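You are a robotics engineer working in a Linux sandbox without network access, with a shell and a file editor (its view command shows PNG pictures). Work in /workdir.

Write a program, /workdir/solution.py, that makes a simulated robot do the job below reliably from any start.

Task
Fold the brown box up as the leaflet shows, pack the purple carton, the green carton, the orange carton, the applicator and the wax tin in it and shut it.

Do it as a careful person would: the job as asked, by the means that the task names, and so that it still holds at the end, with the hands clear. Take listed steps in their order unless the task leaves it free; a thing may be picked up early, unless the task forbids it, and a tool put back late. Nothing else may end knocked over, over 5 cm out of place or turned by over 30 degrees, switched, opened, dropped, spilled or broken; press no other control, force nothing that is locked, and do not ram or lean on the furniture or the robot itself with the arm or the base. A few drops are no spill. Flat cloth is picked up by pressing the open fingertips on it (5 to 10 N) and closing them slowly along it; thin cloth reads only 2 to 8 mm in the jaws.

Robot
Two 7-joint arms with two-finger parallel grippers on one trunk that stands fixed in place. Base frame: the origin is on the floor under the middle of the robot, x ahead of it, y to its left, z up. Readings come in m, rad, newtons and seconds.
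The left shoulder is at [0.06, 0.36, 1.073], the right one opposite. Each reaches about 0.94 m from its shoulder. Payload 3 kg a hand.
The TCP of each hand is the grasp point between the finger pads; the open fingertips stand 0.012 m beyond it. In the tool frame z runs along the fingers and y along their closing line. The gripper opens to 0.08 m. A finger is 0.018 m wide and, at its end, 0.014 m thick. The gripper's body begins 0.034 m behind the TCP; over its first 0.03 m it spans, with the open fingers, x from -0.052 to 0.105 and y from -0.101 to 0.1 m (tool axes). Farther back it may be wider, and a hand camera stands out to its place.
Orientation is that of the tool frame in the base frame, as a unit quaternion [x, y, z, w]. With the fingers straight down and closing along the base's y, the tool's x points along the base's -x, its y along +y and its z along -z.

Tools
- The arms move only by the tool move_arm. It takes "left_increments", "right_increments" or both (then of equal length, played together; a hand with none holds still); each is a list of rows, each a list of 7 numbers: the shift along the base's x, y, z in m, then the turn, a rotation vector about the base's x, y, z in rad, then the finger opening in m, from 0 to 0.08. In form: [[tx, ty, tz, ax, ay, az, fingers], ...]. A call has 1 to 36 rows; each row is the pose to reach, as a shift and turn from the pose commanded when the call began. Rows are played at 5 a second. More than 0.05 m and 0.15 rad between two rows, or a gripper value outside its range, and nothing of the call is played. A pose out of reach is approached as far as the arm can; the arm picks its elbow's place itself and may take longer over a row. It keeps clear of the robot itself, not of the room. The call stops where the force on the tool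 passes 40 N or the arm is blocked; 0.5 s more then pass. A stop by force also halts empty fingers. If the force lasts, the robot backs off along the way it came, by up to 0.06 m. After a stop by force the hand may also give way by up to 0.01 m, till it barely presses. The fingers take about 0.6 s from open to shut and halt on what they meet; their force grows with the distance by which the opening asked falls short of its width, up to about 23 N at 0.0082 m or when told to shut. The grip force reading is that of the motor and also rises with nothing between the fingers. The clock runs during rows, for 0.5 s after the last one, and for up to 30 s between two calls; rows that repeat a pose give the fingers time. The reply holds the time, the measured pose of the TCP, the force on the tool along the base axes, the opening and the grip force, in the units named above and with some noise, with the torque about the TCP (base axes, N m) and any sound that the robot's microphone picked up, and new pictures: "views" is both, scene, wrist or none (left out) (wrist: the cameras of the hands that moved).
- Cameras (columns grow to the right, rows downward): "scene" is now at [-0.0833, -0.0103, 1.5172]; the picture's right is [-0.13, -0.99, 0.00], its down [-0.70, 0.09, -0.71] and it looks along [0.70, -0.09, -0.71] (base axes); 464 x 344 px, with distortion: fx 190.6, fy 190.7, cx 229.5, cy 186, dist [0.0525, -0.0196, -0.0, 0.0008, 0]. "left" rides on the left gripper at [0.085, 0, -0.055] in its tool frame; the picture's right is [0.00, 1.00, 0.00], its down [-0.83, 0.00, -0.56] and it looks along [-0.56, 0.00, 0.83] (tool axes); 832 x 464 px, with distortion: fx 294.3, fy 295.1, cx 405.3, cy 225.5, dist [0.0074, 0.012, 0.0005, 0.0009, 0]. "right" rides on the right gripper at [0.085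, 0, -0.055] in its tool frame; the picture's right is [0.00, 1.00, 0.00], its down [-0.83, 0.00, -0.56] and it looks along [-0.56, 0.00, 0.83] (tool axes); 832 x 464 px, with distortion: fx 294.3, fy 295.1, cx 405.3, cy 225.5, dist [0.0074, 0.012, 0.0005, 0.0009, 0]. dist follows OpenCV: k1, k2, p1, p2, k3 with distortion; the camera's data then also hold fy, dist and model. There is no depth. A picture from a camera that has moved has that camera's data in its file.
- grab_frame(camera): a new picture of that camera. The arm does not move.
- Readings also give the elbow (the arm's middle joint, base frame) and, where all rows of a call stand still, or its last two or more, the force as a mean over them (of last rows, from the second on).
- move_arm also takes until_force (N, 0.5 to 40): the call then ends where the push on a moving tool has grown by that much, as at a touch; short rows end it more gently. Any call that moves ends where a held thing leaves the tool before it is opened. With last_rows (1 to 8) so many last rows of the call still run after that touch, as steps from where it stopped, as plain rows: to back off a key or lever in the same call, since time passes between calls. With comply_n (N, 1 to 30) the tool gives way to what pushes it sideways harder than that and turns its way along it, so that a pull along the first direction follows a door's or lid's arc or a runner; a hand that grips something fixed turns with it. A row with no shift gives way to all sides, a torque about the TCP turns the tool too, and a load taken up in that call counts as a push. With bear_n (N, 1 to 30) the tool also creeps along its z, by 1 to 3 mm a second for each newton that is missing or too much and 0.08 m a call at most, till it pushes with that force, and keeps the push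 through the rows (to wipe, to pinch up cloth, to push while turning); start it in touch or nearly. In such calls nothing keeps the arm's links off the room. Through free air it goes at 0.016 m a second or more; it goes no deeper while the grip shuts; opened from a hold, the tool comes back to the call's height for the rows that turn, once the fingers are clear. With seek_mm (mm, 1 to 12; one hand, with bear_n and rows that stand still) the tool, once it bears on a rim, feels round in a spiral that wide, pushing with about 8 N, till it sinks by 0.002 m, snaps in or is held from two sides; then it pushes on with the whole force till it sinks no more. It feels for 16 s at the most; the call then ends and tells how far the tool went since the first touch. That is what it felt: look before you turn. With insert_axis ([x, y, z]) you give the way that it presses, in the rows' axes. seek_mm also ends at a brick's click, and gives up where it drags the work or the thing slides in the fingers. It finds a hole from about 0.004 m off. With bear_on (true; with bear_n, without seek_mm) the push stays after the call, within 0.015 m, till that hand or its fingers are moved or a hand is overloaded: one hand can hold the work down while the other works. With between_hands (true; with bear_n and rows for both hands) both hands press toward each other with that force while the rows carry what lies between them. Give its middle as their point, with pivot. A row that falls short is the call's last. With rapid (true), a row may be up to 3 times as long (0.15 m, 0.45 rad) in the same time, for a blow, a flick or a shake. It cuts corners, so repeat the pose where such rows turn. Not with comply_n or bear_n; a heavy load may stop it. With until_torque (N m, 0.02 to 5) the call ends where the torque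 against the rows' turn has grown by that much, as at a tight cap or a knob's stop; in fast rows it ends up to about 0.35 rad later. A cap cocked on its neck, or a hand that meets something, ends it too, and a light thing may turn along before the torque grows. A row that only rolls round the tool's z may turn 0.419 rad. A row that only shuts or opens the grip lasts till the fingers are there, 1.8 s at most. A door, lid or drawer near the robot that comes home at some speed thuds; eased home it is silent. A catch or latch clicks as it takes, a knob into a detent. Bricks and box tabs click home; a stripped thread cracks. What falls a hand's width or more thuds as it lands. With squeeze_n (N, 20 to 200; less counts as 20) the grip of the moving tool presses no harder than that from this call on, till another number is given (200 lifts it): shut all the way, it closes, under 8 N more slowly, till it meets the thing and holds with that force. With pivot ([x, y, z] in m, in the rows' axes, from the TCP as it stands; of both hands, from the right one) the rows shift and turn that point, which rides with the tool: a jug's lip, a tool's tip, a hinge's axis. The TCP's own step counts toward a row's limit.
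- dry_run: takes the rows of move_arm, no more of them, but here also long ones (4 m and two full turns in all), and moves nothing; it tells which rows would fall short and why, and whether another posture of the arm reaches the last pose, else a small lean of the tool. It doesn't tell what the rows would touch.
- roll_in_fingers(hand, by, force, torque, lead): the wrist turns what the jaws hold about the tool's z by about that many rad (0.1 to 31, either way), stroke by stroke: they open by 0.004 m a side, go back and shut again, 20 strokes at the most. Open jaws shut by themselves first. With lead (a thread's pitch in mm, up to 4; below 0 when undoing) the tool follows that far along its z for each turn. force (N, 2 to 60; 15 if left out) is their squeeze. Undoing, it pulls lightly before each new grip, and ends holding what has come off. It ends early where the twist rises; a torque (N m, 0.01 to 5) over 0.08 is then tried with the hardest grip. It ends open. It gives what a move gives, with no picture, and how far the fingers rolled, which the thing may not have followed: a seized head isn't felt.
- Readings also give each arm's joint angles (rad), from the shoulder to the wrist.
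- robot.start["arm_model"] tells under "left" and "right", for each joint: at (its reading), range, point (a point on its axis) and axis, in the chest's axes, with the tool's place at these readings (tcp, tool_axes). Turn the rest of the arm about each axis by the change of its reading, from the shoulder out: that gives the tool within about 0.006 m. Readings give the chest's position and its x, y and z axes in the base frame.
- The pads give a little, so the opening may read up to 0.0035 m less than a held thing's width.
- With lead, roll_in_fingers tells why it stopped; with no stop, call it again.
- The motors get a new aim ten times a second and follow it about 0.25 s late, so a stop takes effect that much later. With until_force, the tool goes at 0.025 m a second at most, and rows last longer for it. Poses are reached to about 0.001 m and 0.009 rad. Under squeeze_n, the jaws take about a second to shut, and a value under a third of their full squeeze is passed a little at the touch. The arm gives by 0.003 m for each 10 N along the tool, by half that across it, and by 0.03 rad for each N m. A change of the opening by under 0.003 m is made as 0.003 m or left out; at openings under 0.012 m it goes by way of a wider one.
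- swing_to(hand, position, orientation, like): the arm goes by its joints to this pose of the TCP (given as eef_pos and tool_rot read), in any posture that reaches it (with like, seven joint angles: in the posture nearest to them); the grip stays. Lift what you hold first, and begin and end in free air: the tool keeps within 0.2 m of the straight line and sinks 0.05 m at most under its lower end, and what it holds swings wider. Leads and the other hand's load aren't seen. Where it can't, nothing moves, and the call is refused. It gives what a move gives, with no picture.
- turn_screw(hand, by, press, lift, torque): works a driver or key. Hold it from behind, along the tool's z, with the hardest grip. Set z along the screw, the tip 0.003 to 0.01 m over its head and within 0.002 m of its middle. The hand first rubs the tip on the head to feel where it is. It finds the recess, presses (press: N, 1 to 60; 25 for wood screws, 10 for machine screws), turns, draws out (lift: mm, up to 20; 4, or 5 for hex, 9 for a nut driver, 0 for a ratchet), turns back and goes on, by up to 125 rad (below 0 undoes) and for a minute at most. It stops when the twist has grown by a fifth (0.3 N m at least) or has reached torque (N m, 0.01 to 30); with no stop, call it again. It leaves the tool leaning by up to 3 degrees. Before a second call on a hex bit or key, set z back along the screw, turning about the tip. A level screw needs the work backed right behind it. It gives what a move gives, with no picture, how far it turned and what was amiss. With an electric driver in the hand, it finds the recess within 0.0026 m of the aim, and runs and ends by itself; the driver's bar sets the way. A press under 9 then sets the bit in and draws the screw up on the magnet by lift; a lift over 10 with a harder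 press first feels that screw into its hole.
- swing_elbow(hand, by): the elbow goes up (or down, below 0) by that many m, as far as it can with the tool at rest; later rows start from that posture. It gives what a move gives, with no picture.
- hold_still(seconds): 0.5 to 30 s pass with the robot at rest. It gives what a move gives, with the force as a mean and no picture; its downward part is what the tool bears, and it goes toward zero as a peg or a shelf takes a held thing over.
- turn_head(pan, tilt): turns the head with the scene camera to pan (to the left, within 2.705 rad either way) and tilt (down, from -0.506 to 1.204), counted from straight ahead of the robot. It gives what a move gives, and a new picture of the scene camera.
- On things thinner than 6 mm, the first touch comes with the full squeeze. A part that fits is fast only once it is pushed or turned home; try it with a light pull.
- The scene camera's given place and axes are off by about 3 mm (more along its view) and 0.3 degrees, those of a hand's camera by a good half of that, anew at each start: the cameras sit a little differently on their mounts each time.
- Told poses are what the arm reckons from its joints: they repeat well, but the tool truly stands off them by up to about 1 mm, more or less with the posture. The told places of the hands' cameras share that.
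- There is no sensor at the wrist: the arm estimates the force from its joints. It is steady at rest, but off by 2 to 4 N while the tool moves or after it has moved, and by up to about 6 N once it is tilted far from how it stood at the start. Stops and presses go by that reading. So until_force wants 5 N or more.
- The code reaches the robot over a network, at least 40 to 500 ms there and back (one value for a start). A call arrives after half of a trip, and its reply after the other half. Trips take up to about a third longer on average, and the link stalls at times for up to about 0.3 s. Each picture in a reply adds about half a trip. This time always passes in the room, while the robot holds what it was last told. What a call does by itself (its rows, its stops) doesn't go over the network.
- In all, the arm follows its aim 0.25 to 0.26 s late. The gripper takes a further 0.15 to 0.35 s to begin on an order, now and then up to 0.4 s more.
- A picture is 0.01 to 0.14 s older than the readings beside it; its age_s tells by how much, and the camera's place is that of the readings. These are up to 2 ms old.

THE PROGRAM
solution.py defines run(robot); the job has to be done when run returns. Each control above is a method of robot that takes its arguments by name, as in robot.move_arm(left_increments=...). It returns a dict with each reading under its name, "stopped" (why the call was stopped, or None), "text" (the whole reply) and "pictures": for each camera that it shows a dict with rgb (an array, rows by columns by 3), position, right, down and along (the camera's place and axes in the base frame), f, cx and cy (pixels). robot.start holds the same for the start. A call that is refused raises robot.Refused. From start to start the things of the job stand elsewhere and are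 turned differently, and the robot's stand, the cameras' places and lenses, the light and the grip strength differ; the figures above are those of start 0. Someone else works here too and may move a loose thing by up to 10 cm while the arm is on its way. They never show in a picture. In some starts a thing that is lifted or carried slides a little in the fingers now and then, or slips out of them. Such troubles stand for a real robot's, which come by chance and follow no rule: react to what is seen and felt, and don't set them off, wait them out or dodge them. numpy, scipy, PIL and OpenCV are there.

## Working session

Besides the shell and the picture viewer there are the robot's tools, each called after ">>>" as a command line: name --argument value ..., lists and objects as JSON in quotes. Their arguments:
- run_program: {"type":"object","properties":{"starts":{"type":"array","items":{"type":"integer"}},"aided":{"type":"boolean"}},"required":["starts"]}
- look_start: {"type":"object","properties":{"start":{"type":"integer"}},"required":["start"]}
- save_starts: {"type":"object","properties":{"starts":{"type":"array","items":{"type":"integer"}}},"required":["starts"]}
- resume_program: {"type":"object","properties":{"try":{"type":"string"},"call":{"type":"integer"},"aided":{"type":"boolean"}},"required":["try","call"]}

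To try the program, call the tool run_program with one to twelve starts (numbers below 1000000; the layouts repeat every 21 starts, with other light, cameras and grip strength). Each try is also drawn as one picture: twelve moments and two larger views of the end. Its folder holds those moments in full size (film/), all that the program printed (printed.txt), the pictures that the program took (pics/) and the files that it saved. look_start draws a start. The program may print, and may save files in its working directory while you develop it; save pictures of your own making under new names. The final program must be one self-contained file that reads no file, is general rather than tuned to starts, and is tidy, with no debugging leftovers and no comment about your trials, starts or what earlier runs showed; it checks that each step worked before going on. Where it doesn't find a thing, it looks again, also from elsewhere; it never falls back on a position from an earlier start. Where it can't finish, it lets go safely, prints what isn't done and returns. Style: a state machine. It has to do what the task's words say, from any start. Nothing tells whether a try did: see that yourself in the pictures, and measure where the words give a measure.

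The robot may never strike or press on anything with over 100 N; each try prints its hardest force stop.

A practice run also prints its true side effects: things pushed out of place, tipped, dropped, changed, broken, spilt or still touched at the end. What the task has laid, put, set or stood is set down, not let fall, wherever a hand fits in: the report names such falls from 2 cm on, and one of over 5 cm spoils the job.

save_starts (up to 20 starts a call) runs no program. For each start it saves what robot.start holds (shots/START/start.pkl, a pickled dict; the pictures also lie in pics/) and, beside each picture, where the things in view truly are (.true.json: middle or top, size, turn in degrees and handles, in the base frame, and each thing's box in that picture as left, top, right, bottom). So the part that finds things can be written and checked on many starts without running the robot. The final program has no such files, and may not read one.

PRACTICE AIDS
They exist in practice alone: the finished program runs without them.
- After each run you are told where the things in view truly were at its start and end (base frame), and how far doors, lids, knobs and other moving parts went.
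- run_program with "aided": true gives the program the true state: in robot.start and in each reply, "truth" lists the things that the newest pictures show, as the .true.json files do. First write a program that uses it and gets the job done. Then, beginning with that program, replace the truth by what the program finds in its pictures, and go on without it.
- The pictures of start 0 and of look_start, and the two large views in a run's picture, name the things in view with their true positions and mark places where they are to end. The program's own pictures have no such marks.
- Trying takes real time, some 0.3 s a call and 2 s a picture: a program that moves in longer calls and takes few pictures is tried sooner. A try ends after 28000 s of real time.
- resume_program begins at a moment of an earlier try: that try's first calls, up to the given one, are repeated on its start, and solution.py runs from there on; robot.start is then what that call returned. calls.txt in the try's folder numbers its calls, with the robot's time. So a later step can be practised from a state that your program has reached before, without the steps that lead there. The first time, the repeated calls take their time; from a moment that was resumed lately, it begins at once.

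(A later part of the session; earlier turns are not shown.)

```bash
cd /workdir; cat src/d_hands.py | tail -n +331
```

```text
        sx, turn = np.sign(PANELS[ear].hinge[0]), tool_turn(-UP, box.way(0, 1, 0))

        def pushing(fold, z=30):
            off = 14 * abs(cosd(fold)) + 9 * abs(sind(fold)) + 1.5
            x, y = 101.5 - 38 * sind(fold) + off * cosd(fold), 88.5 + 38 * cosd(fold) + off * sind(fold)
            return box.point(sx * x, y, z), turn

        start = box.folds[ear] - 18
        self.arms.travel(RIGHT, *pushing(start), 0, height=0.84)
        self.arms.must(RIGHT, *map(pushing, np.linspace(start, 146, 18)))
        self.arms.wait(self.DWELL)
        self.arms.must(RIGHT, *map(pushing, np.linspace(134, 76, 6)), pushing(76, 85))

    # ---- the front wall

    FRONT_X = 45    # where along the front wall the left hand works

    def pull_front(self, box):
        """Cracks the front wall's crease by pulling at the standing inner wall."""
        arms, crease = self.arms, Crease(box, 'front', self.FRONT_X)
        slope = sum(box.folds[name] for name in ('front', 'ridge', 'inner'))

        def grip_at(fold, slope, along=39):
            return (crease.point(53 * cosd(fold) + along * cosd(slope), 1.5 + 53 * sind(fold) + along * sind(slope)),
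                    crease.turn(slope - 90))

        pull = [grip_at(f, np.interp(f, [crease.fold, max(50, crease.fold + 10)], [slope, 100]))
                for f in np.linspace(crease.fold, 80, 20)]
        pull += [grip_at(f, 68 + 0.4 * f) for f in np.linspace(70, 42, 4)]
        path = [grip_at(crease.fold, slope, 85), *pull, grip_at(42, 84.8, 85)]
        lean = lean_needed(LEFT, path, box.way(0, 1, 0))
        above, *pull, away = (leaned(pose, box.way(0, 1, 0), lean) for pose in path)
        arms.travel(LEFT, *above, 40, height=0.88)
        arms.must(LEFT, pull[0], step=0.02)
        arms.set_jaws(LEFT, 0)
        arms.move(LEFT, *pull[1:])
        arms.must(LEFT, *[(*arms.aim[LEFT], 40)] * 3, away)

    def roll_front(self, box):
        """Stands the front wall up, rolls the inner wall over the ears and presses its tabs into their slots."""
        arms, crease, axis = self.arms, Crease(box, 'front', self.FRONT_X), box.way(0, 1, 0)
        slope = sum(box.folds[name] for name in ('front', 'ridge', 'inner'))

        def inner_at(out, up, roll, gap):
            return crease.point(out + gap / 2 * cosd(roll), up + gap / 2 * sind(roll)), crease.turn(roll), gap

        def outer_at(up, roll, gap, asked):
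            return crease.point(2 - gap / 2 * cosd(roll), up - gap / 2 * sind(roll)), crease.turn(roll), asked

        def pushing(fold, slope, roll, gap):
            back = 14 * np.clip((190 + roll - slope) / 20, 0, 1)
            return inner_at(53 * cosd(fold) + 34 * cosd(slope) + 1.5 * sind(slope) + back * cosd(roll),
                            1.5 + 53 * sind(fold) + 34 * sind(slope) - 1.5 * cosd(slope) + back * sind(roll), roll, gap)

        if slope - crease.fold > 85:
            over = [inner_at(15, 72, -40, 56), inner_at(-20, 69, -40, 52)]
        else:
            over = [pushing(crease.fold + (85 - crease.fold) * s, slope + (125 - slope) * s, -22 - 20 * s, 50)
                    for s in np.linspace(0, 1, 8)] + [pushing(86, 140, -42, 56), pushing(88, 155, -42, 52)]
        over += [inner_at(*p) for p in ((-34, 62, -40, 48), (-36, 54, -36, 46), (-35, 46, -28, 41), (-31, 36, -15, 34),
                                        (-25, 29, -5, 27), (-19, 25, 0, 21))]
        ends = [outer_at(18, 8, 24, 24), outer_at(18, 8, 15, 0), outer_at(18, 0, 10, 0)]
        lean = lean_needed(LEFT, over + ends, axis, 0.04)
        *over, wide, pinched, upright = (leaned(p, axis, lean, 0.04) for p in over + ends)
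        clicks = arms.clicks
        if crease.fold > 80:
            arms.park(RIGHT)
            arms.travel(LEFT, wide[0] - wide[1].apply(UP * 0.07), wide[1], 60)
            arms.must(LEFT, (*wide[:2], 60), step=0.008)
        else:
            self.press_back_ears(box)
            arms.travel(LEFT, over[0][0] + crease.outward * 0.012, *over[0][1:], height=0.89)
            arms.must(LEFT, *over, step=0.005)
            self.stop_pressing(RIGHT)
            arms.move(LEFT, wide, step=0.003)
        arms.move(LEFT, *[pinched] * 4, upright, step=0.003)
        for _ in range(6):
            if arms.clicks > clicks:
                break
            self.seat_tabs()
        tip, turn = arms.pose(LEFT)
        arms.move(LEFT, *[(tip, turn, 40)] * 3, (tip - turn.apply(UP * 0.08), turn), step=0.02)
        self.clicked = arms.clicks > clicks

    def seat_tabs(self):
        """The left fingers pinch the tabs over their slots, and ease off while the palm bears on the ridge."""
        arms = self.arms
        arms.rows(LEFT, [[0] * 7] * 4)
        self.note('pinched')
        arms.rows(LEFT, [[0] * 7] * 8, bear_n=24)
        self.note('pressed')
        arms.rows(LEFT, [[0] * 6 + [0.013]] * 12, bear_n=26)
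        self.note('eased')
        arms.nudge(LEFT, [UP * 0.005, UP * 0.011])

    def press_ridge(self, box):
        """Presses the tabs to the bottom of their slots. Gives the ridge's height, mm."""
        turn = tool_turn(-UP, box.way(1, 0, 0))
        self.arms.travel(RIGHT, box.point(0, -76, 66), turn, 0)
        self.arms.move(RIGHT, (box.point(0, -76, 45), turn), step=0.001)
        height = box.local(self.arms.tip(RIGHT))[2]
        self.arms.must(RIGHT, (box.point(0, -76, 90), turn), step=0.01)
        return height

    # ---- the back wall and the lid

    def lift_lid(self, box):
        """Cracks the back wall's crease by lifting the lid at its flap."""
        arms, flap = self.arms, box.folds['flap']

        def grip_at(fold, along=20):
            slope = fold + flap
            return (box.lid_point(fold, 0, -35, 172.5 + along * cosd(flap), along * sind(flap)),
                    tool_turn(box.way(0, -cosd(slope), -sind(slope)), box.way(-1, 0, 0)))

        arms.travel(RIGHT, *grip_at(box.folds['back'], 70), 30)
        arms.must(RIGHT, grip_at(box.folds['back']), step=0.02)
        arms.set_jaws(RIGHT, 0)
        arms.move(RIGHT, *map(grip_at, np.linspace(box.folds['back'], 60, 20)[1:]))
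        arms.move(RIGHT, *map(grip_at, np.linspace(52, 16, 6)))
        arms.must(RIGHT, *[(*arms.aim[RIGHT], 30)] * 3, grip_at(16, 70))

    @staticmethod
    def behind_lid(box, slope, x, gap):
        """Fingers that push the lid up from behind."""
        pitch = np.clip((75 - slope) * 0.35, 0, 18)
        turn = tool_turn(box.way(0, -sind(pitch), -cosd(pitch)), box.way(0, 1, 0))
        if slope < 90:
            return box.lid_point(slope, 0, x, 174, -1.5) + turn.apply([0.009, 0, 0.014]), turn, gap
        return box.lid_point(90, slope - 90, x, 160, -1.5) + turn.apply([0.009, 0, 0]), turn, gap

    def get_behind_lid(self, box, x, gap):
        slope = box.folds['back'] + box.folds['lid']
        tip, turn, _ = self.behind_lid(box, slope, x, gap)
        self.arms.travel(RIGHT, tip + box.way(0, 0.015, -0.004), turn, gap, height=max(0.95, tip[2] + 0.06))
        return slope

    def raise_back(self, box):
        """Pushes the back wall upright once; the lid then rests high enough to be shut later."""
        slope = self.get_behind_lid(box, 0, 60)
        self.arms.move(RIGHT, *(self.behind_lid(box, s, 0, 60) for s in np.linspace(slope, 100, 26)))
        tip, turn, _ = self.behind_lid(box, 42, 0, 60)
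        tip += box.way(0, 0.015, 0)
        self.arms.must(RIGHT, *(self.behind_lid(box, s, 0, 60) for s in np.linspace(100, 42, 10)),
                       (tip, turn), (tip + UP * 0.09, turn))

    @staticmethod
    def wing_depth(radius, x):
        """How far under the lid a fingertip at x is that follows one spot of a wing round its crease."""
        return math.sqrt(radius ** 2 - np.clip(x - 98.5, 0, 0.7 * radius) ** 2)

    def astride_lid(self, box, slope, x):
        """The right hand with one fingertip on the lid and the other's corner at -x, by the far wing."""
        gap, gape, share = 66, 180 - slope, np.clip((slope - 92) / 28, 0, 1)
        dy = min((self.wing_depth(31, x) - 3.5) / max(sind(gape), 0.01), gap * cosd(20)) * share
        dx = math.sqrt(gap ** 2 - dy ** 2)
        along = np.interp(slope, [90, 120], [160, 150 - dy * cosd(gape)])
        flank = np.array([dy, -dx, 0]) / gap
        middle = np.array([-dx, -dy, 0]) / 2 - 9 * flank
        lean = turn_about(box.way(0, -1, 0), 8 * share)
        return (box.lid_point(90, slope - 90, dx - x, along, -1.5) + lean.apply(box.way(*middle)) / 1000,
                lean * tool_turn(-UP, box.way(*-flank)), gap)

    def beside_wing(self, box, slope, x):
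        """The slanted left fingers with a corner at x, by the near wing. Their tips lie flat on it once it is in."""
        turn = turn_about(UP, -3) * tool_turn(box.way(-sind(55), 0, -cosd(55)), UP)
        return box.lid_point(90, slope - 90, x, 150, self.wing_depth(28, x)) - turn.apply([0.009, -0.014, 0]), turn, 0

    def shut_lid(self, box):
        """Swings the lid over, squeezes both wings in between the sides and pushes on. Gives the slope reached."""
        arms, ajar = self.arms, 125
        slopes = np.linspace(ajar, 180, 38)
        home = [self.astride_lid(box, s, 116) for s in slopes]

        def both(slopes, xs, **options):
            steps = list(np.broadcast(slopes, xs))
            return arms.follow({RIGHT: [self.astride_lid(box, *step) for step in steps],
                                LEFT: [self.beside_wing(box, *step) for step in steps]}, **options)

        def reached():
            return int(np.argmin([abs(tip[2] - arms.tip(RIGHT)[2]) for tip, *_ in home]))

        self.grip_near_side(box, -55, 24)
        slope = self.get_behind_lid(box, -95, 66)
        arms.must(RIGHT, *(self.behind_lid(box, s, -95, 66) for s in np.linspace(slope, 89.9, 14)),
                  *(self.astride_lid(box, s, 130) for s in np.linspace(92, ajar, 13)))
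        self.release_near_side()
        tip, turn = arms.aim[LEFT]
        beside, slanted, _ = self.beside_wing(box, ajar, 160)
        arms.must(LEFT, (tip + box.way(0.06, -0.02, 0.01), turn, 0), (beside + box.way(0.01, -0.02, -0.01), slanted),
                  (beside, slanted), self.beside_wing(box, ajar, 130))
        self.note('ready')
        for wide, narrow in ((130, 94.5), (94.5, 92)):
            both(ajar, np.linspace(wide, narrow, 12))
            self.note('squeezed')
            if both(slopes[1:20], narrow, until_force=9):
                break
            self.note('jammed')
            both(slopes[reached()::-1], narrow)
        self.note('down')
        both(slopes[reached()], np.linspace(narrow, 116, 5))
        self.note('let go')
        for first in range(reached() + 1, len(slopes), 3) if slopes[reached()] > 145 else ():
            if not arms.move(RIGHT, *home[first:first + 3]) or arms.force(RIGHT)[2] > (9 if slopes[first] < 170 else 14):
                break
        self.note('home')
        slope = slopes[reached()]
        arms.shift(LEFT, box.way(0.07, 0, 0.01))
        arms.move(RIGHT, *home[reached()::-2] if slope < 160 else [(arms.aim[RIGHT][0] + UP * 0.03, arms.aim[RIGHT][1])],
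                  step=0.005)
        arms.shift(RIGHT, UP * 0.1)
        return slope

    def press_lid(self, box):
        """Presses the lid home and holds it there until its creases have set. Gives its height, mm."""
        arms, turn = self.arms, tool_turn(-UP, box.way(0, 1, 0))
        home = box.point(-25, -45, 52.5), turn
        arms.travel(RIGHT, box.point(-25, -45, 125), turn, 50, height=0.9)
        arms.move(RIGHT, home, step=0.002, until_force=12)
        if box.local(arms.tip(RIGHT))[2] > 75:
            self.keep_pressing(RIGHT, 12)
            self.tuck_flap(box)
            arms.sync(RIGHT)
            arms.move(RIGHT, home, step=0.002, until_force=12)
        arms.wait(self.DWELL)
        height = box.local(arms.tip(RIGHT))[2]
        arms.shift(RIGHT, UP * 0.06, step=0.006)
        return height

    def tuck_flap(self, box):
        """The left fingers push the flap, whose edge stands on the ridge, into the box."""
        turn = tool_turn(box.way(0, sind(45), -cosd(45)), UP)
        outside, inside = (box.point(25, y, 76) - turn.apply([0.009, 0, 0]) for y in (-108, -76))
        self.arms.travel(LEFT, outside, turn, 0, height=0.85)
        self.arms.move(LEFT, (inside, turn), step=0.002)
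        self.note('tucked')
        self.arms.must(LEFT, (outside + UP * 0.03, turn), step=0.01)
        self.arms.park(LEFT)

    def retreat(self):
        """Lets go of whatever the hands touch and takes them up."""
        arms = self.arms
        for hand in (OTHER[self.holder], self.holder):
            if arms.tip(hand)[2] < TABLE + 0.24:
                arms.nudge(hand, [UP * 0.002, UP * 0.004])
                tip, turn = arms.pose(hand)
                opening = min(80, arms.gap(hand) + 16)
                back = tip - turn.apply(UP * 0.04)
                arms.move(hand, *[(tip, turn, opening)] * 3, (back, turn), (back + UP * 0.06, turn), step=0.015)

    def note(self, tag):
        pass
```

```bash
cd /workdir; cat src/e_pack.py src/f_job.py
```

```text
# ---------------------------------------------------------------------------- packing

PLACES = {'purple carton': (-52, -25), 'green carton': (48, 40), 'orange carton': (-2, -22),
          'applicator': (50, -34), 'wax tin': (-40, 45)}
RELAY = (20, -170)      # where the left hand passes goods on to the right one
Grasp = collections.namedtuple('Grasp', 'hand tip turn opening pitch height')


def hand_outline(opening):
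    """Points on the underside of a hand, from its fingertips in the tool's axes."""
    points = [(x, y, 47) for x in (-24, 0, 24) for y in np.linspace(-103, 103, 37)]
    points += [(x, y, up) for x, up in ((-52, 57), (70, 62), (89, 62), (108, 62)) for y in (-17, 17)]
    points += [(x, s * (opening / 2 + y), up) for x in (-9, 9) for s in (-1, 1)
               for y, up in ((0, 0), (7, 0), (14, 0), (20, 24), (26, 32))]
    return np.array(points) * [0.001, 0.001, -0.001]


def height_under(points, box, goods):
    """The height of the box's walls or of the goods under the points."""
    x, y, _ = np.moveaxis((points - box.origin) @ box.turn.as_matrix() * 1000, -1, 0)
    within, around = (np.abs(x) < 98) & (np.abs(y) < 81), (np.abs(x) < 105) & (y > -95) & (y < 95)
    heights = np.where(around & ~within, TABLE + 0.055, TABLE + CARD / 1000)
    for good in goods:
        local = (points - good.foot) @ turn_about(UP, good.yaw).as_matrix() * 1000
        over = (np.abs(local[..., :2]) < np.array(good.size[:2]) / 2 + 1.5).all(-1)
        heights = np.maximum(heights, over * (good.foot[2] + good.size[2] / 1000))
    return heights


def tray_rim(tray):
    """The four sides of the tray's rim, with a margin, as things to keep clear of."""
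    corners = cv2.boxPoints(cv2.minAreaRect(np.float32(tray)))
    return [Good('rim', np.array([*(a + b) / 2, TABLE]), atand(*(b - a)[::-1]), (1000 * np.linalg.norm(b - a), 18, 10))
            for a, b in zip(corners, np.roll(corners, 1, 0))]


def plan_grasp(hand, good, box, others):
    """The plainest grasp across the good that is in reach and clear of the rest, or None.

    The right hand grasps from straight above, as it must in the box. The left one may lean.
    """
    if hand == RIGHT and good.foot[1] > 0.07:
        return None
    leans, round_good = hand == LEFT, good.name == TIN
    if round_good:
        yaws = [(yaw, 0) for yaw in range(0, 360, 15)]
    else:
        skews = (0, -15, 15, -30, 30, -40, 40) if leans else (0,)
        yaws = [(good.yaw + end + skew, skew) for end in (0, 180) for skew in skews]
    options = []
    for yaw, skew in yaws:
        twist = abs(wrap(math.radians(yaw + 180) - WRIST_MIDDLE[hand]))
        options += [(pitch + 2 * abs(roll) + height + 0.6 * abs(skew) + 4 * twist, yaw, skew, pitch, roll, height)
                    for pitch in (range(0, 46, 5) if leans else [0])
                    for roll in (range(-15, 16, 3) if leans and not round_good else [0])
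                    for height in range(9, good.size[2] - 4, 3) if twist < 2.6]
    for _, yaw, skew, pitch, roll, height in sorted(options):
        turn = (Rot.from_euler('ZY', [yaw, -pitch], degrees=True) * tool_turn(-UP, [1, 0, 0])
                * Rot.from_euler('x', roll, degrees=True))
        tip = good.foot + UP * height / 1000 + turn.apply(UP * 0.004 * sind(pitch))
        opening = good.size[1] / cosd(skew) + 18 * abs(tand(skew)) + 14
        if stretch(hand, tip, turn) < REACH + 0.002:
            points = tip + turn.apply(np.vstack([hand_outline(opening), hand_outline(good.size[1])]))
            if (points[:, 2] - np.maximum(height_under(points, box, others), good.foot[2])).min() > 0.002:
                return Grasp(hand, tip, turn, min(opening, 80), pitch, tip[2] - good.foot[2])
    return None


def plan_place(good, grasp, box, packed):
    """The free spot in the box nearest to the good's own place; if none is free, one on top of others."""
    length, width, height = good.size
    turn = tool_turn(-UP, box.way(0, 1, 0))
    spots = np.array(PLACES[good.name]) + np.mgrid[-120:121:3, -90:91:3].reshape(2, -1).T
    spots = spots[(np.abs(spots) < [88 - width / 2, 78 - length / 2]).all(1)]
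    feet = box.origin + box.turn.apply(np.column_stack([spots, np.zeros(len(spots))])) / 1000
    sole = np.mgrid[-0.5:0.5:5j, -0.5:0.5:9j, 0:1].reshape(3, -1).T * [width, length, 0] / 1000
    under = height_under(feet[:, None] + box.turn.apply(sole), box, packed)
    feet[:, 2] = under.max(1)
    hand = feet[:, None] + UP * grasp.height + turn.apply(hand_outline(width + 6))
    borne = (under > feet[:, 2:] - 0.003).mean(1)
    clear = (hand[..., 2] - height_under(hand, box, packed)).min(1) > 0
    cost = (np.linalg.norm(spots - PLACES[good.name], axis=1) + 300 * (feet[:, 2] > TABLE + 0.005) + 500 * (1 - borne)
            + 1000 * ~clear + 2000 * (feet[:, 2] + height / 1000 > TABLE + 0.052))
    return feet[np.argmin(cost)], turn


class Packer:
    """Picks goods up and sets them down."""

    def __init__(self, arms, eyes):
        self.arms, self.eyes = arms, eyes

    def approach(self, good, grasp, box, others):
        """Looks at the good from close by. Gives it with the grasp for where it lies now."""
        hand = grasp.hand
        self.arms.park(OTHER[hand])
        for _ in range(3):
            self.arms.travel(hand, grasp.tip - grasp.turn.apply(UP * 0.07), grasp.turn, 80)
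            seen = self.eyes.find_good(good.name, [self.eyes.view(hand)], box, good.foot)
            grasp = seen and plan_grasp(hand, seen, box, others)
            if not grasp:
                break
            if np.linalg.norm(seen.foot - good.foot) < 0.012:
                return seen, grasp
            good = seen
        raise Setback(f'the {good.name} is not where it was')

    def pick(self, good, grasp):
        arms, hand, back = self.arms, grasp.hand, -grasp.turn.apply(UP)
        arms.must(hand, *[(grasp.tip + back * 0.045, grasp.turn, grasp.opening)] * 3)
        if not arms.move(hand, (grasp.tip, grasp.turn), step=0.004, until_force=10):
            raise Setback(f'the fingers met something beside the {good.name}')
        arms.set_jaws(hand, 0)
        if not 0.5 * good.size[1] < arms.gap(hand) < good.size[1] + 8:
            raise Setback(f'the {good.name} is not between the fingers')
        self.carry(good, hand, (grasp.tip + back * 0.03, grasp.turn), step=0.01)

    def carry(self, good, hand, *waypoints, **options):
        """Moves with the good, and on if it slides in the fingers. Tells whether it arrived."""
        for _ in range(3):
            arrived = self.arms.move(hand, *waypoints, laden=True, **options)
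            if self.arms.gap(hand) < 0.4 * good.size[1]:
                raise Setback(f'the {good.name} slipped out')
            if arrived:
                return True
            waypoints = waypoints[-1:]
        return False

    def put(self, good, grasp, foot, turn, over, room=12, slack=0.012):
        """Carries the good so high over the table and lowers it until it touches down.

        If that is more than the slack too early, the good stays in the hand. Tells whether it was set down.
        """
        arms, hand, tip = self.arms, grasp.hand, foot + UP * grasp.height
        here, here_turn = arms.aim[hand]
        height = max(TABLE + over + grasp.height, here[2])
        if not (self.carry(good, hand, (np.array([*here[:2], height]), here_turn))
                and self.carry(good, hand, (np.array([*tip[:2], height]), turn), step=0.03)):
            return False
        self.note('over', good)
        arms.move(hand, (tip - UP * 0.003, turn), step=0.003, laden=True, until_force=7)
        self.note('down', good)
        if arms.gap(hand) > 0.4 * good.size[1] and arms.tip(hand)[2] > tip[2] + slack:
            self.carry(good, hand, (np.array([*tip[:2], height]), turn), step=0.02)
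            return False
        tip = arms.tip(hand)
        arms.must(hand, *[(tip, turn, good.size[1] + room)] * 4, (tip - turn.apply(UP * 0.03), turn),
                  (tip + UP * 0.11, turn), step=0.02)
        return True

    def pack(self, good, grasp, box, others):
        """The right hand puts the good in the box, the left one where the right can take it."""
        good, grasp = self.approach(good, grasp, box, others)
        self.pick(good, grasp)
        if grasp.hand == RIGHT and self.put(good, grasp, *plan_place(good, grasp, box, others), 0.074, 6):
            return
        ahead = -1 if grasp.hand == LEFT and grasp.pitch <= 10 else 1
        turn = tool_turn(box.way(0, ahead * sind(grasp.pitch), -cosd(grasp.pitch)), box.way(0, ahead, 0))
        for x in (0, 55, -55):
            if self.put(good, grasp, box.point(RELAY[0] + x, RELAY[1], 0), turn, 0.045):
                return
        self.put(good, grasp, grasp.tip - UP * grasp.height, grasp.turn, 0.045, slack=0.05)
        raise Setback(f'no room to set the {good.name} down')

    def note(self, tag, good):
        pass


# ---------------------------------------------------------------------------- the job

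class State(enum.Enum):
    SURVEY = 'find the blank'
    SIDES = 'fold the sides up'
    EARS = 'fold the ears in'
    INNER = 'raise the inner wall'
    FRONT = 'raise the front wall'
    LOCK = 'lock the front wall with its tabs'
    FLAP = "fold the lid's flap"
    WINGS = "fold the lid's wings"
    BACK = 'raise the back wall'
    PACK = 'pack the goods'
    SHUT = 'shut the lid'
    DONE = 'done'


class Job:
    """The state machine. Each state's method makes at most one move and gives the next state.

    After each move the box is looked at, and the state judges the outcome from what is seen.
    """

    VISITS = {State.SURVEY: 4, State.SIDES: 50, State.EARS: 20, State.INNER: 40, State.FRONT: 12, State.LOCK: 10,
              State.FLAP: 40, State.WINGS: 40, State.BACK: 16, State.PACK: 40, State.SHUT: 10}

    def __init__(self, robot):
        self.arms = Arms(robot)
        self.hands = Hands(self.arms)
        self.eyes = Eyes(self.arms)
        self.packer = Packer(self.arms, self.eyes)
        self.state = State.SURVEY
        self.box = None
        self.due = None         # the look that the last move calls for
        self.strokes = collections.Counter()    # how often each choice of strokes has come up for a panel
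        self.pressed = False    # whether the lid has been pressed home since it was last swung

    def run(self):
        visits, trouble = collections.Counter(), ''
        while self.state is not State.DONE and visits[self.state] < self.VISITS[self.state]:
            visits[self.state] += 1
            try:
                if trouble:
                    trouble = ''
                    self.withdraw()
                if self.due:
                    self.box, self.due = self.eyes.look(self.box, *self.due), None
                self.state = getattr(self, self.state.name.lower())()
            except Setback as setback:
                trouble = f' ({setback})'
                self.hands.note(f'lost SETBACK {setback}')
        self.withdraw()
        if self.state is not State.DONE:
            left = list(State)[list(State).index(self.state):-1]
            print(f'Could not {self.state.value}{trouble}. Not done: ' + '; '.join(state.value for state in left) + '.')

    def withdraw(self):
        """Lets go and parks both hands, as far as they can."""
        for step in (self.hands.retreat, lambda: self.arms.park(LEFT), lambda: self.arms.park(RIGHT)):
            with contextlib.suppress(Setback):
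                step()

    def expect(self, focus, *moved):
        """Notes which panels the coming move will fold, and the Y at which to look afterwards."""
        self.due = focus, moved

    def fold_of(self, name):
        return self.box.folds[name]

    # ---- keeping the box where the hands can work on it

    def workplace(self, front, rear):
        """The place by the table's edge with that many mm free towards the tray and the towel."""
        room = self.eyes.room
        x = room.edge + (0.11 if room.edge < 0.545 else 0.10)
        tray, towel = (p[np.abs(p[:, 0] - x) < 0.11, 1] for p in (room.tray, room.towel))
        y = max(-0.19, towel.max(initial=-1) + rear / 1000)
        return Box(x, min(y, tray.min(initial=1) - front / 1000), math.pi, self.box.folds)

    def bring_to(self, goal, focus, inward=25, sideways=20, askew=6):
        """Carries the box to the goal if it has strayed too far. Tells whether it did."""
        off = goal.local(self.box.origin)
        if abs(off[0]) < inward and abs(off[1]) < sideways and abs(math.degrees(wrap(self.box.yaw - goal.yaw))) < askew:
            return False
        self.expect(focus)
        self.hands.carry(self.box, goal)
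        self.box = goal
        return True

    def bend_on(self, name, focus, most):
        """The next stroke on a panel, chosen by how far it stands up. If one fails, another gets its turn."""
        crease, hands = Crease(self.box, name, most=most, table_edge=self.eyes.room.edge), self.hands
        if crease.overhangs and crease.fold < 28:
            strokes = hands.bend,
        else:
            strokes = next(strokes for below, *strokes in (
                (FLAT, hands.pry), (11, hands.pry, hands.bend), (20, hands.bend, hands.bend, hands.pry),
                (28, hands.bend, hands.bend, hands.turn_up), (60, hands.turn_up, hands.bend), (180, hands.overfold))
                if crease.fold < below)
        tried = self.strokes[(name, *strokes)]
        self.strokes[(name, *strokes)] += 1
        self.expect(focus, name)
        strokes[tried % len(strokes)](crease)

    def fold_held(self, move, name, most):
        """One hand holds the sheet down while the other makes the move."""
        hold = HOLDS[name]
        worker = OTHER[hold.hand]
        self.expect(0, name)
        self.arms.park(worker)
        self.hands.press_sheet(self.box, hold)
        move(worker, self.box, name, most)
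        self.arms.park(worker)
        self.hands.stop_pressing(hold.hand)

    # ---- the states

    def survey(self):
        self.box = self.eyes.survey()
        self.expect(0)
        return State.SIDES

    def sides(self):
        if self.fold_of('near side') > 52 and self.bring_to(self.workplace(230, 385), 0):
            return State.SIDES
        for side in SIDES:
            if self.fold_of(side) < 19:
                self.bend_on(side, 0, 66)
            elif self.fold_of(side) < 79:
                self.fold_held(self.hands.push_side, side, 147)
            else:
                continue
            return State.SIDES
        return State.EARS

    def ears(self):
        for ear in BACK_EARS + FRONT_EARS:
            least, most = (40, 105) if ear in BACK_EARS else (72, 138)
            if self.fold_of(ear) < least:
                if not self.bring_to(self.workplace(230, 385), 0, 12, 12, 4):
                    self.fold_held(self.hands.sweep_ear, ear, most)
                return State.EARS
        return State.INNER

    def inner(self):
        if Crease(self.box, 'ridge').fold >= 50:
            return State.FRONT
        if not self.bring_to(self.workplace(230, 385), -70):
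            self.bend_on('ridge', -70, 130)
        return State.INNER

    def front(self):
        if self.fold_of('front') > 20:
            return State.LOCK
        if not self.bring_to(self.workplace(200, 385), -70, 12, 12, 4):
            self.expect(-70, 'front', 'ridge')
            self.hands.press_back_ears(self.box)
            self.hands.pull_front(self.box)
            self.hands.stop_pressing(RIGHT)
        return State.FRONT

    def lock(self):
        if self.hands.clicked and self.fold_of('front') > 80:
            self.expect(150)
            self.box.folds.update(ridge=90.0, inner=90.0)
            if self.hands.press_ridge(self.box) < 57.5:
                return State.FLAP
            self.hands.clicked = False
            return State.LOCK
        self.expect(-70, 'front', 'ridge', 'inner', *BACK_EARS)
        self.hands.roll_front(self.box)
        self.box.folds.update(dict.fromkeys(['front', 'ridge', 'inner', *SIDES, *FRONT_EARS], 90.0))
        return State.LOCK

    def flap(self):
        if self.fold_of('flap') >= 99:
            return State.WINGS
        if not self.bring_to(self.workplace(130, 460), 220):
            self.bend_on('flap', 220, 178)
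        return State.FLAP

    def wings(self):
        for wing in WINGS:
            if self.fold_of(wing) < 48:
                if not self.bring_to(self.workplace(130, 460), 220, 20, 50):
                    self.bend_on(wing, 220, 93)
                return State.WINGS
        return State.BACK

    def back(self):
        slope = self.fold_of('back') + self.fold_of('lid')
        if slope > 24:
            self.expect(-50)
            return State.PACK
        if self.bring_to(self.workplace(215, 350), 150, 12, 12, 4):
            return State.BACK
        lacking = [ear for ear in BACK_EARS if self.fold_of(ear) < 76]
        self.expect(100, *lacking or ['back', 'lid'])
        self.arms.park(RIGHT)
        self.hands.grip_near_side(self.box, -30, 18)
        for ear in lacking:
            self.hands.tuck_ear(self.box, ear)
        if not lacking and slope < 9:
            self.hands.lift_lid(self.box)
        elif not lacking:
            self.hands.raise_back(self.box)
        self.hands.release_near_side()
        return State.BACK

    def pack(self):
        self.expect(-50)
        goods = self.eyes.find_goods(self.box)
        loose = [good for good in goods if not self.box.holds(good.foot)]
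        if not loose:
            self.expect(100)
            return State.SHUT
        loose.sort(key=lambda good: np.linalg.norm(good.foot - self.box.point(*RELAY, 0)))
        for hand in (RIGHT, LEFT):
            for good in loose:
                others = [other for other in goods if other is not good] + tray_rim(self.eyes.room.tray)
                grasp = plan_grasp(hand, good, self.box, others)
                if grasp:
                    self.packer.pack(good, grasp, self.box, others)
                    return State.PACK
        raise Setback(f'the {loose[0].name} is out of reach')

    def shut(self):
        gape = 180 - self.fold_of('back') - self.fold_of('lid')
        self.expect(0, 'back', 'lid')
        if gape < 6 and self.pressed:
            if len(self.eyes.goods_showing(self.box)) > 1:
                self.box.folds.update(back=45.0, lid=25.0)
                self.pressed = False
                raise Setback('the goods still show')
            return State.DONE
        self.pressed = False
        if gape < 25:
            self.pressed = self.hands.press_lid(self.box) < 55.2
            self.box.folds.update(back=90.0, lid=90.0 if self.pressed else 75.0)
        elif (slope := self.hands.shut_lid(self.box)) > 160:
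            self.box.folds.update(dict.fromkeys(['back', *WINGS, *BACK_EARS], 90.0), lid=slope - 90)
        else:
            self.box.folds.update(back=60.0, lid=25.0)
        return State.SHUT


def run(robot):
    Job(robot).run()
```

```bash
cd /workdir; cat src/z_dev.py; cat dev/l.sh dev/r.sh src/build.sh
```

```text
# ============================================================================ DEV SHIM
import json, traceback, time
np.set_printoptions(precision=3, suppress=True, linewidth=160)
TRUE_NAME = {'near side': 'right side', 'far side': 'left side', 'near front ear': 'right front ear', 'near back ear': 'right back ear',
             'far front ear': 'left front ear', 'far back ear': 'left back ear', 'front': 'front wall', 'ridge': 'wall top', 'inner': 'inner wall',
             'back': 'back wall', 'lid': 'lid', 'flap': 'lid flap', 'near wing': 'right lid wing', 'far wing': 'left lid wing'}
SHORT = dict(zip(TRUE_NAME, 'RS LS RFE RBE LFE LBE FW WT IW BW LID FL RW LW'.split()))
class Dev:
    things = {}; fresh = {}; pics = []; folds = dict.fromkeys(HINGED, 0.0); shown = dict(folds); t = 0; job = None; room = None
def log(*a):
    with open('log.txt', 'a') as f: print(f'{Dev.t:5.0f}', *a, file=f)
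def take(rep):
    Dev.t = rep.get('time_s', Dev.t)
    for t in rep.get('truth', []) or []:
        old = Dev.things.get(t['name'])
        if old and t['name'] in list(GOODS) + ['blue goods tray'] and np.linalg.norm(np.subtract(old['centre'], t['centre'])) > 0.003:
            log('   moved', t['name'], old['centre'], '->', t['centre'], t['yaw'], t['tilt'])
        Dev.things[t['name']] = Dev.fresh[t['name']] = t
    for n, tn in TRUE_NAME.items():
        if 'brown box ' + tn in Dev.things: Dev.folds[n] = Dev.things['brown box ' + tn]['now']
def true_box():
    if 'brown box' not in Dev.things: return None
    b = Dev.things['brown box']; box = Box(*b['centre'][:2], math.radians(b['yaw']), Dev.folds)
    P, Q = [[0, 0]], [b['centre'][:2]]
    F = panel_frames(Dev.folds)
    for n, tn in TRUE_NAME.items():
        t = Dev.fresh.get('brown box ' + tn)
        if t and n in MIDDLE:
            R, s = F[n]; P.append((R[0] @ [*MIDDLE[n], 1.5] + s[0])[:2] / 1000); Q.append(t['centre'][:2])
    if len(P) > 3 and 'brown box' in Dev.fresh and Dev.folds['lid'] < 20:
        P, Q = np.array(P), np.array(Q); p, q = P - P.mean(0), Q - Q.mean(0)
        yaw = math.atan2((p[:, 0] * q[:, 1] - p[:, 1] * q[:, 0]).sum(), (p * q).sum())
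        o = Q.mean(0) - Rot.from_euler('z', yaw).as_matrix()[:2, :2] @ P.mean(0)
        box = Box(*o, yaw, Dev.folds)
    return box
MIDDLE = {'near side': (128, 0), 'far side': (-128, 0), 'front': (0, -118), 'back': (0, 118), 'lid': (0, 230.75), 'ridge': (0, -148), 'flap': (0, 339.5)}
def describe(box):
    ch = ' '.join(f'{SHORT[n]}={v:.0f}' for n, v in box.folds.items() if abs(v - Dev.shown[n]) > 1.5)
    Dev.shown.update({n: v for n, v in box.folds.items() if abs(v - Dev.shown[n]) > 1.5})
    return f'({box.origin[0]:.3f},{box.origin[1]:.3f},{math.degrees(wrap(box.yaw - math.pi)):+.1f}) {ch}'
def record(kind, **more):
    with open('looks.jsonl', 'a') as f:
        f.write(json.dumps({'kind': kind, 't': Dev.t, 'pics': Dev.pics, 'things': Dev.fresh, 'folds': Dev.folds, **more}) + '\n')
    Dev.pics = []
def dump(box): return box and [*map(float, box.origin[:2]), float(box.yaw), dict(box.folds)]
class Spy:
    def __init__(self, robot): self.r = robot; self.start = robot.start; self.Refused = robot.Refused; self.calls = 0
    def __getattr__(self, name):
        def call(**kw):
            rep = getattr(self.r, name)(**kw); self.calls += 1
            if name != 'grab_frame' and not Dev.pics: Dev.fresh = {}
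            take(rep)
            if name == 'grab_frame': Dev.pics.append([kw['camera'], [float(v) for v in rep['pictures'][kw['camera']]['position']]])
            if rep['stopped'] and 'as was asked' not in rep['stopped']: log('   STOP', rep['stopped'][:75])
            for l in rep['text'].split('\n'):
                if any(w in l.lower() for w in ('sound', 'click', 'heard', 'thud')): log('   SOUND', l[:120])
            return rep
        return call
_arrived = Arms.arrived
def arrived(self, hand):
    ok = _arrived(self, hand)
    if not ok:
        (tip, turn), (aim, aim_turn) = self.pose(hand), self.aim[hand]
        log('   short', hand, aim, f'by {np.linalg.norm(tip - aim):.3f} {(turn * aim_turn.inv()).magnitude():.2f} stretch {stretch(hand, aim, aim_turn):.3f} F', self.force(hand).round(), [f.name for f in traceback.extract_stack()[-7:-2]][:4], self.reply[hand + '_joint angles'])
    return ok
Arms.arrived = arrived
_park = Arms.park
def park(self, hand):
    _park(self, hand); q = np.array(self.reply[hand + '_joint angles'])
    if np.abs(q - Dev.parked.get(hand, 9)).max() > 0.3: Dev.parked[hand] = q; log('   parked', hand, q.round(2))
Arms.park = park; Dev.parked = {}
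def traced(name):
    f = getattr(Hands, name)
    def g(self, *a, **k):
        log(name, *[x for x in a if isinstance(x, (str, int, float))], *[f'fold {x.fold:.0f} w {x.width}' for x in a if isinstance(x, Crease)], f'call {self.arms.robot.calls}')
        r = f(self, *a, **k)
        if r is not None: log('   ->', r)
        return r
    setattr(Hands, name, g)
for _n in 'pry bend turn_up overfold push_side carry sweep_ear tuck_ear pull_front roll_front press_ridge lift_lid raise_back shut_lid press_lid tuck_flap'.split(): traced(_n)
_step_off = Hands.step_off
def step_off(self, crease):
    A = self.arms; f = A.force(RIGHT); roll = self.roll_of(crease); g = A.gap(RIGHT)
    log(f'   end roll {roll:.1f} inset {-(crease.local(A.tip(RIGHT))[0] - (g / 2 + 9) * cosd(roll)):.1f} gap {g:.1f} grip {A.grip(RIGHT):.0f} F {f @ crease.outward:.0f},{f[2]:.0f}')
    _step_off(self, crease)
Hands.step_off = step_off
_level = Hands.level
def level(self, crease, gap, table, force):
    ok = _level(self, crease, gap, table, force)
    log(f'   level table {table:.2f} roll {self.roll_of(crease):.2f} high {self.height_of(crease, gap / 2) - table:.2f} F {self.arms.force(RIGHT)[2]:.0f} e {(crease.point(crease.width, 0)[0] - Dev.job.eyes.room.edge) * 1000:.0f}')
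    return ok
Hands.level = level
def note(self, tag):
    if tag.startswith('lost'): return log('  ', tag[:150])
    if not Dev.things: return log('  ', tag, self.arms.force(RIGHT).round(), self.arms.force(LEFT).round())
    take(self.arms.robot.r.grab_frame(camera='scene'))
    log('  ', tag, describe(true_box()), Dev.things['brown box']['tilt'], self.arms.force(RIGHT).round(), self.arms.force(LEFT).round())
Hands.note = note
def errors(box, names):
    t = true_box()
    if t is None: return ''
    e, y = t.local(box.origin), math.degrees(wrap(box.yaw - t.yaw))
    out = f' E({e[0]:.1f},{e[1]:.1f},{y:.1f})' if np.abs(e).max() > 1.6 or abs(y) > 0.5 else ''
    return out + ''.join(f' E:{SHORT[n]}{box.folds[n] - t.folds[n]:+.0f}' for n in HINGED if abs(box.folds[n] - t.folds[n]) > (2.5 if n in names else 6)
                         and not (t.folds['front'] > 80 and n in FRONT_EARS + ['ridge', 'inner']))
_track = BoxFit.track
def track(self, moved):
    prior = dump(self.box); ok = _track(self, moved)
    record('box', prior=prior, moved=list(moved), true=dump(true_box()), est=dump(self.box), ok=bool(ok), mount=list(Dev.job.eyes.mount[RIGHT]))
    log('   box' if ok else '   NOBOX', describe(true_box() or self.box) + errors(self.box, moved), f'q{self.quality(PANELS):.2f}')
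    return ok
BoxFit.track = track
_survey = Eyes.survey
def survey(self):
    box = _survey(self); room = self.room
    record('survey', true=dump(true_box()), est=dump(box), mount=list(self.mount[RIGHT]))
    log(f'room edge {room.edge:.3f} tray {room.tray.min(0)} {room.tray.max(0)} towel {room.towel[:, 1].max(initial=-1):.3f} mount {(self.mount[RIGHT] * 1000).round(1)}', describe(box) + errors(box, []))
    return box
Eyes.survey = survey
def good_text(g):
    if g is None: return 'None'
    t = Dev.fresh.get(g.name); out = f'{g.name[:3]}({g.foot[0]:.3f},{g.foot[1]:.3f},{wrap(g.yaw, 180):.0f})' + ('S' if g.size != GOODS[g.name] else '')
    if t:
        e = (g.foot - t['centre'])[:2] * 1000; y = 0 if g.name == TIN else wrap(g.yaw - t['yaw'], 180)
        if np.abs(e).max() > 2.5 or abs(y) > 4 or t['tilt'] > 4: out += f"E({e[0]:.0f},{e[1]:.0f},{y:.0f},t{t['tilt']})"
    return out
_find_goods = Eyes.find_goods
def find_goods(self, box):
    try: goods = _find_goods(self, box)
    finally: record('goods')
    log('   goods', *[good_text(g) for g in goods if 'E(' in good_text(g)], 'in:', *[f'{g.name[:3]}{box.local(g.foot)[:2].round()}' for g in goods if box.holds(g.foot)][-5:] if sum(box.holds(g.foot) for g in goods) > 4 else [sum(box.holds(g.foot) for g in goods)])
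    return goods
Eyes.find_goods = find_goods
_find_good = Eyes.find_good
def find_good(self, name, views, box, near=None):
    g = _find_good(self, name, views, box, near)
    if near is not None: record('good', name=name); log('   hover', good_text(g))
    return g
Eyes.find_good = find_good
_pick = Packer.pick
def pick(self, good, grasp):
    log('pick', good.name, grasp.hand, f'pitch {grasp.pitch} open {grasp.opening:.0f} call {self.arms.robot.calls}'); Dev.hand = grasp.hand
    _pick(self, good, grasp)
Packer.pick = pick
def pnote(self, tag, good):
    A, h = self.arms, Dev.hand; out = f'gap {A.gap(h):.1f} z {(A.tip(h)[2] - TABLE) * 1000:.0f} F {A.force(h)[2]:.0f}'
    if Dev.things:
        take(A.robot.r.grab_frame(camera=h)); t = Dev.things[good.name]; tip, turn = A.pose(h)
        out += f" in hand {(turn.inv().apply(np.array(t['centre']) - tip) * 1000).round()} tilt {t['tilt']}"
    log('  ', tag, out)
Packer.note = pnote
def run(robot):
    take(robot.start); job = Dev.job = Job(Spy(robot))
    try: job.run(); print('END', job.state, Dev.t); log('END', job.state)
    except Exception as e:
        log(traceback.format_exc()[-900:]); print('FAILED', repr(e)[:200])
def restore(job, run, t):
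    """the state of the job as it was before time t in an earlier run"""
    import sys; sys.path.insert(0, '/workdir/dev'); import data
    L = data.looks(run); last = [l for l in L if l['t'] <= t and l['kind'] == 'box'][-1]; first = [l for l in L if l['kind'] == 'survey'][-1]
    job.eyes.mount[RIGHT] = np.array(last['mount']); job.box = Box(*last['est']); Dev.folds.update(last['folds']); Dev.things.update(last['things'])
    job.eyes.room = measure_room([View(data.picture(f)) for f in first['files'][:-5] + first['files'][-2:]])
    job.hands.clicked = job.box.folds['front'] > 80
#!/bin/bash
# l.sh RUN from to : compact log
awk -v a=${2:-0} -v b=${3:-99999} '$1+0>=a && $1+0<=b' /workdir/runs/$1/log.txt | grep -v "^  File\|^    [a-z]\|level\|end roll" | sed -E 's/ call [0-9]+//; s/stopped in row/row/; s/the force on the tool passed its limit.*/40N/; s/ q(0\.[89][0-9]|1\.[0-9]+)$//; s/ +/ /g' | awk '{ if ($2=="box") {$1=""; $2=""; printf " |%s", $0} else printf "\n%s", $0 } END {print ""}' | cut -c1-${W:-200}
#!/bin/bash
# r.sh RUN T STATE UNTIL [extra.py]: builds a solution that goes on from time T of RUN
cd /workdir
cat > tmp/resume.py <<F

def run(robot):
    take(robot.start); job = Dev.job = Job(Spy(robot))
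    restore(job, '$1', $2); job.state = State.$3
    if '$4' != 'DONE': job.VISITS[State.$4] = 0
    setup(job)
    try: job.run(); print('END', job.state, Dev.t); log('END', job.state)
    except Exception as e:
        log(traceback.format_exc()[-900:]); print('FAILED', repr(e)[:200])
def setup(job): pass
F
[ -n "$5" ] && cat $5 >> tmp/resume.py
src/build.sh dev tmp/resume.py
python3 dev/c.py $1 $(($2-3)) $(($2+3))
#!/bin/bash
cd /workdir; if [ "$1" = final ]; then cat src/[a-f]_*.py > solution.py; else cat src/[a-f]_*.py src/z_dev.py $2 > solution.py; fi
python3 -c "import solution"
```

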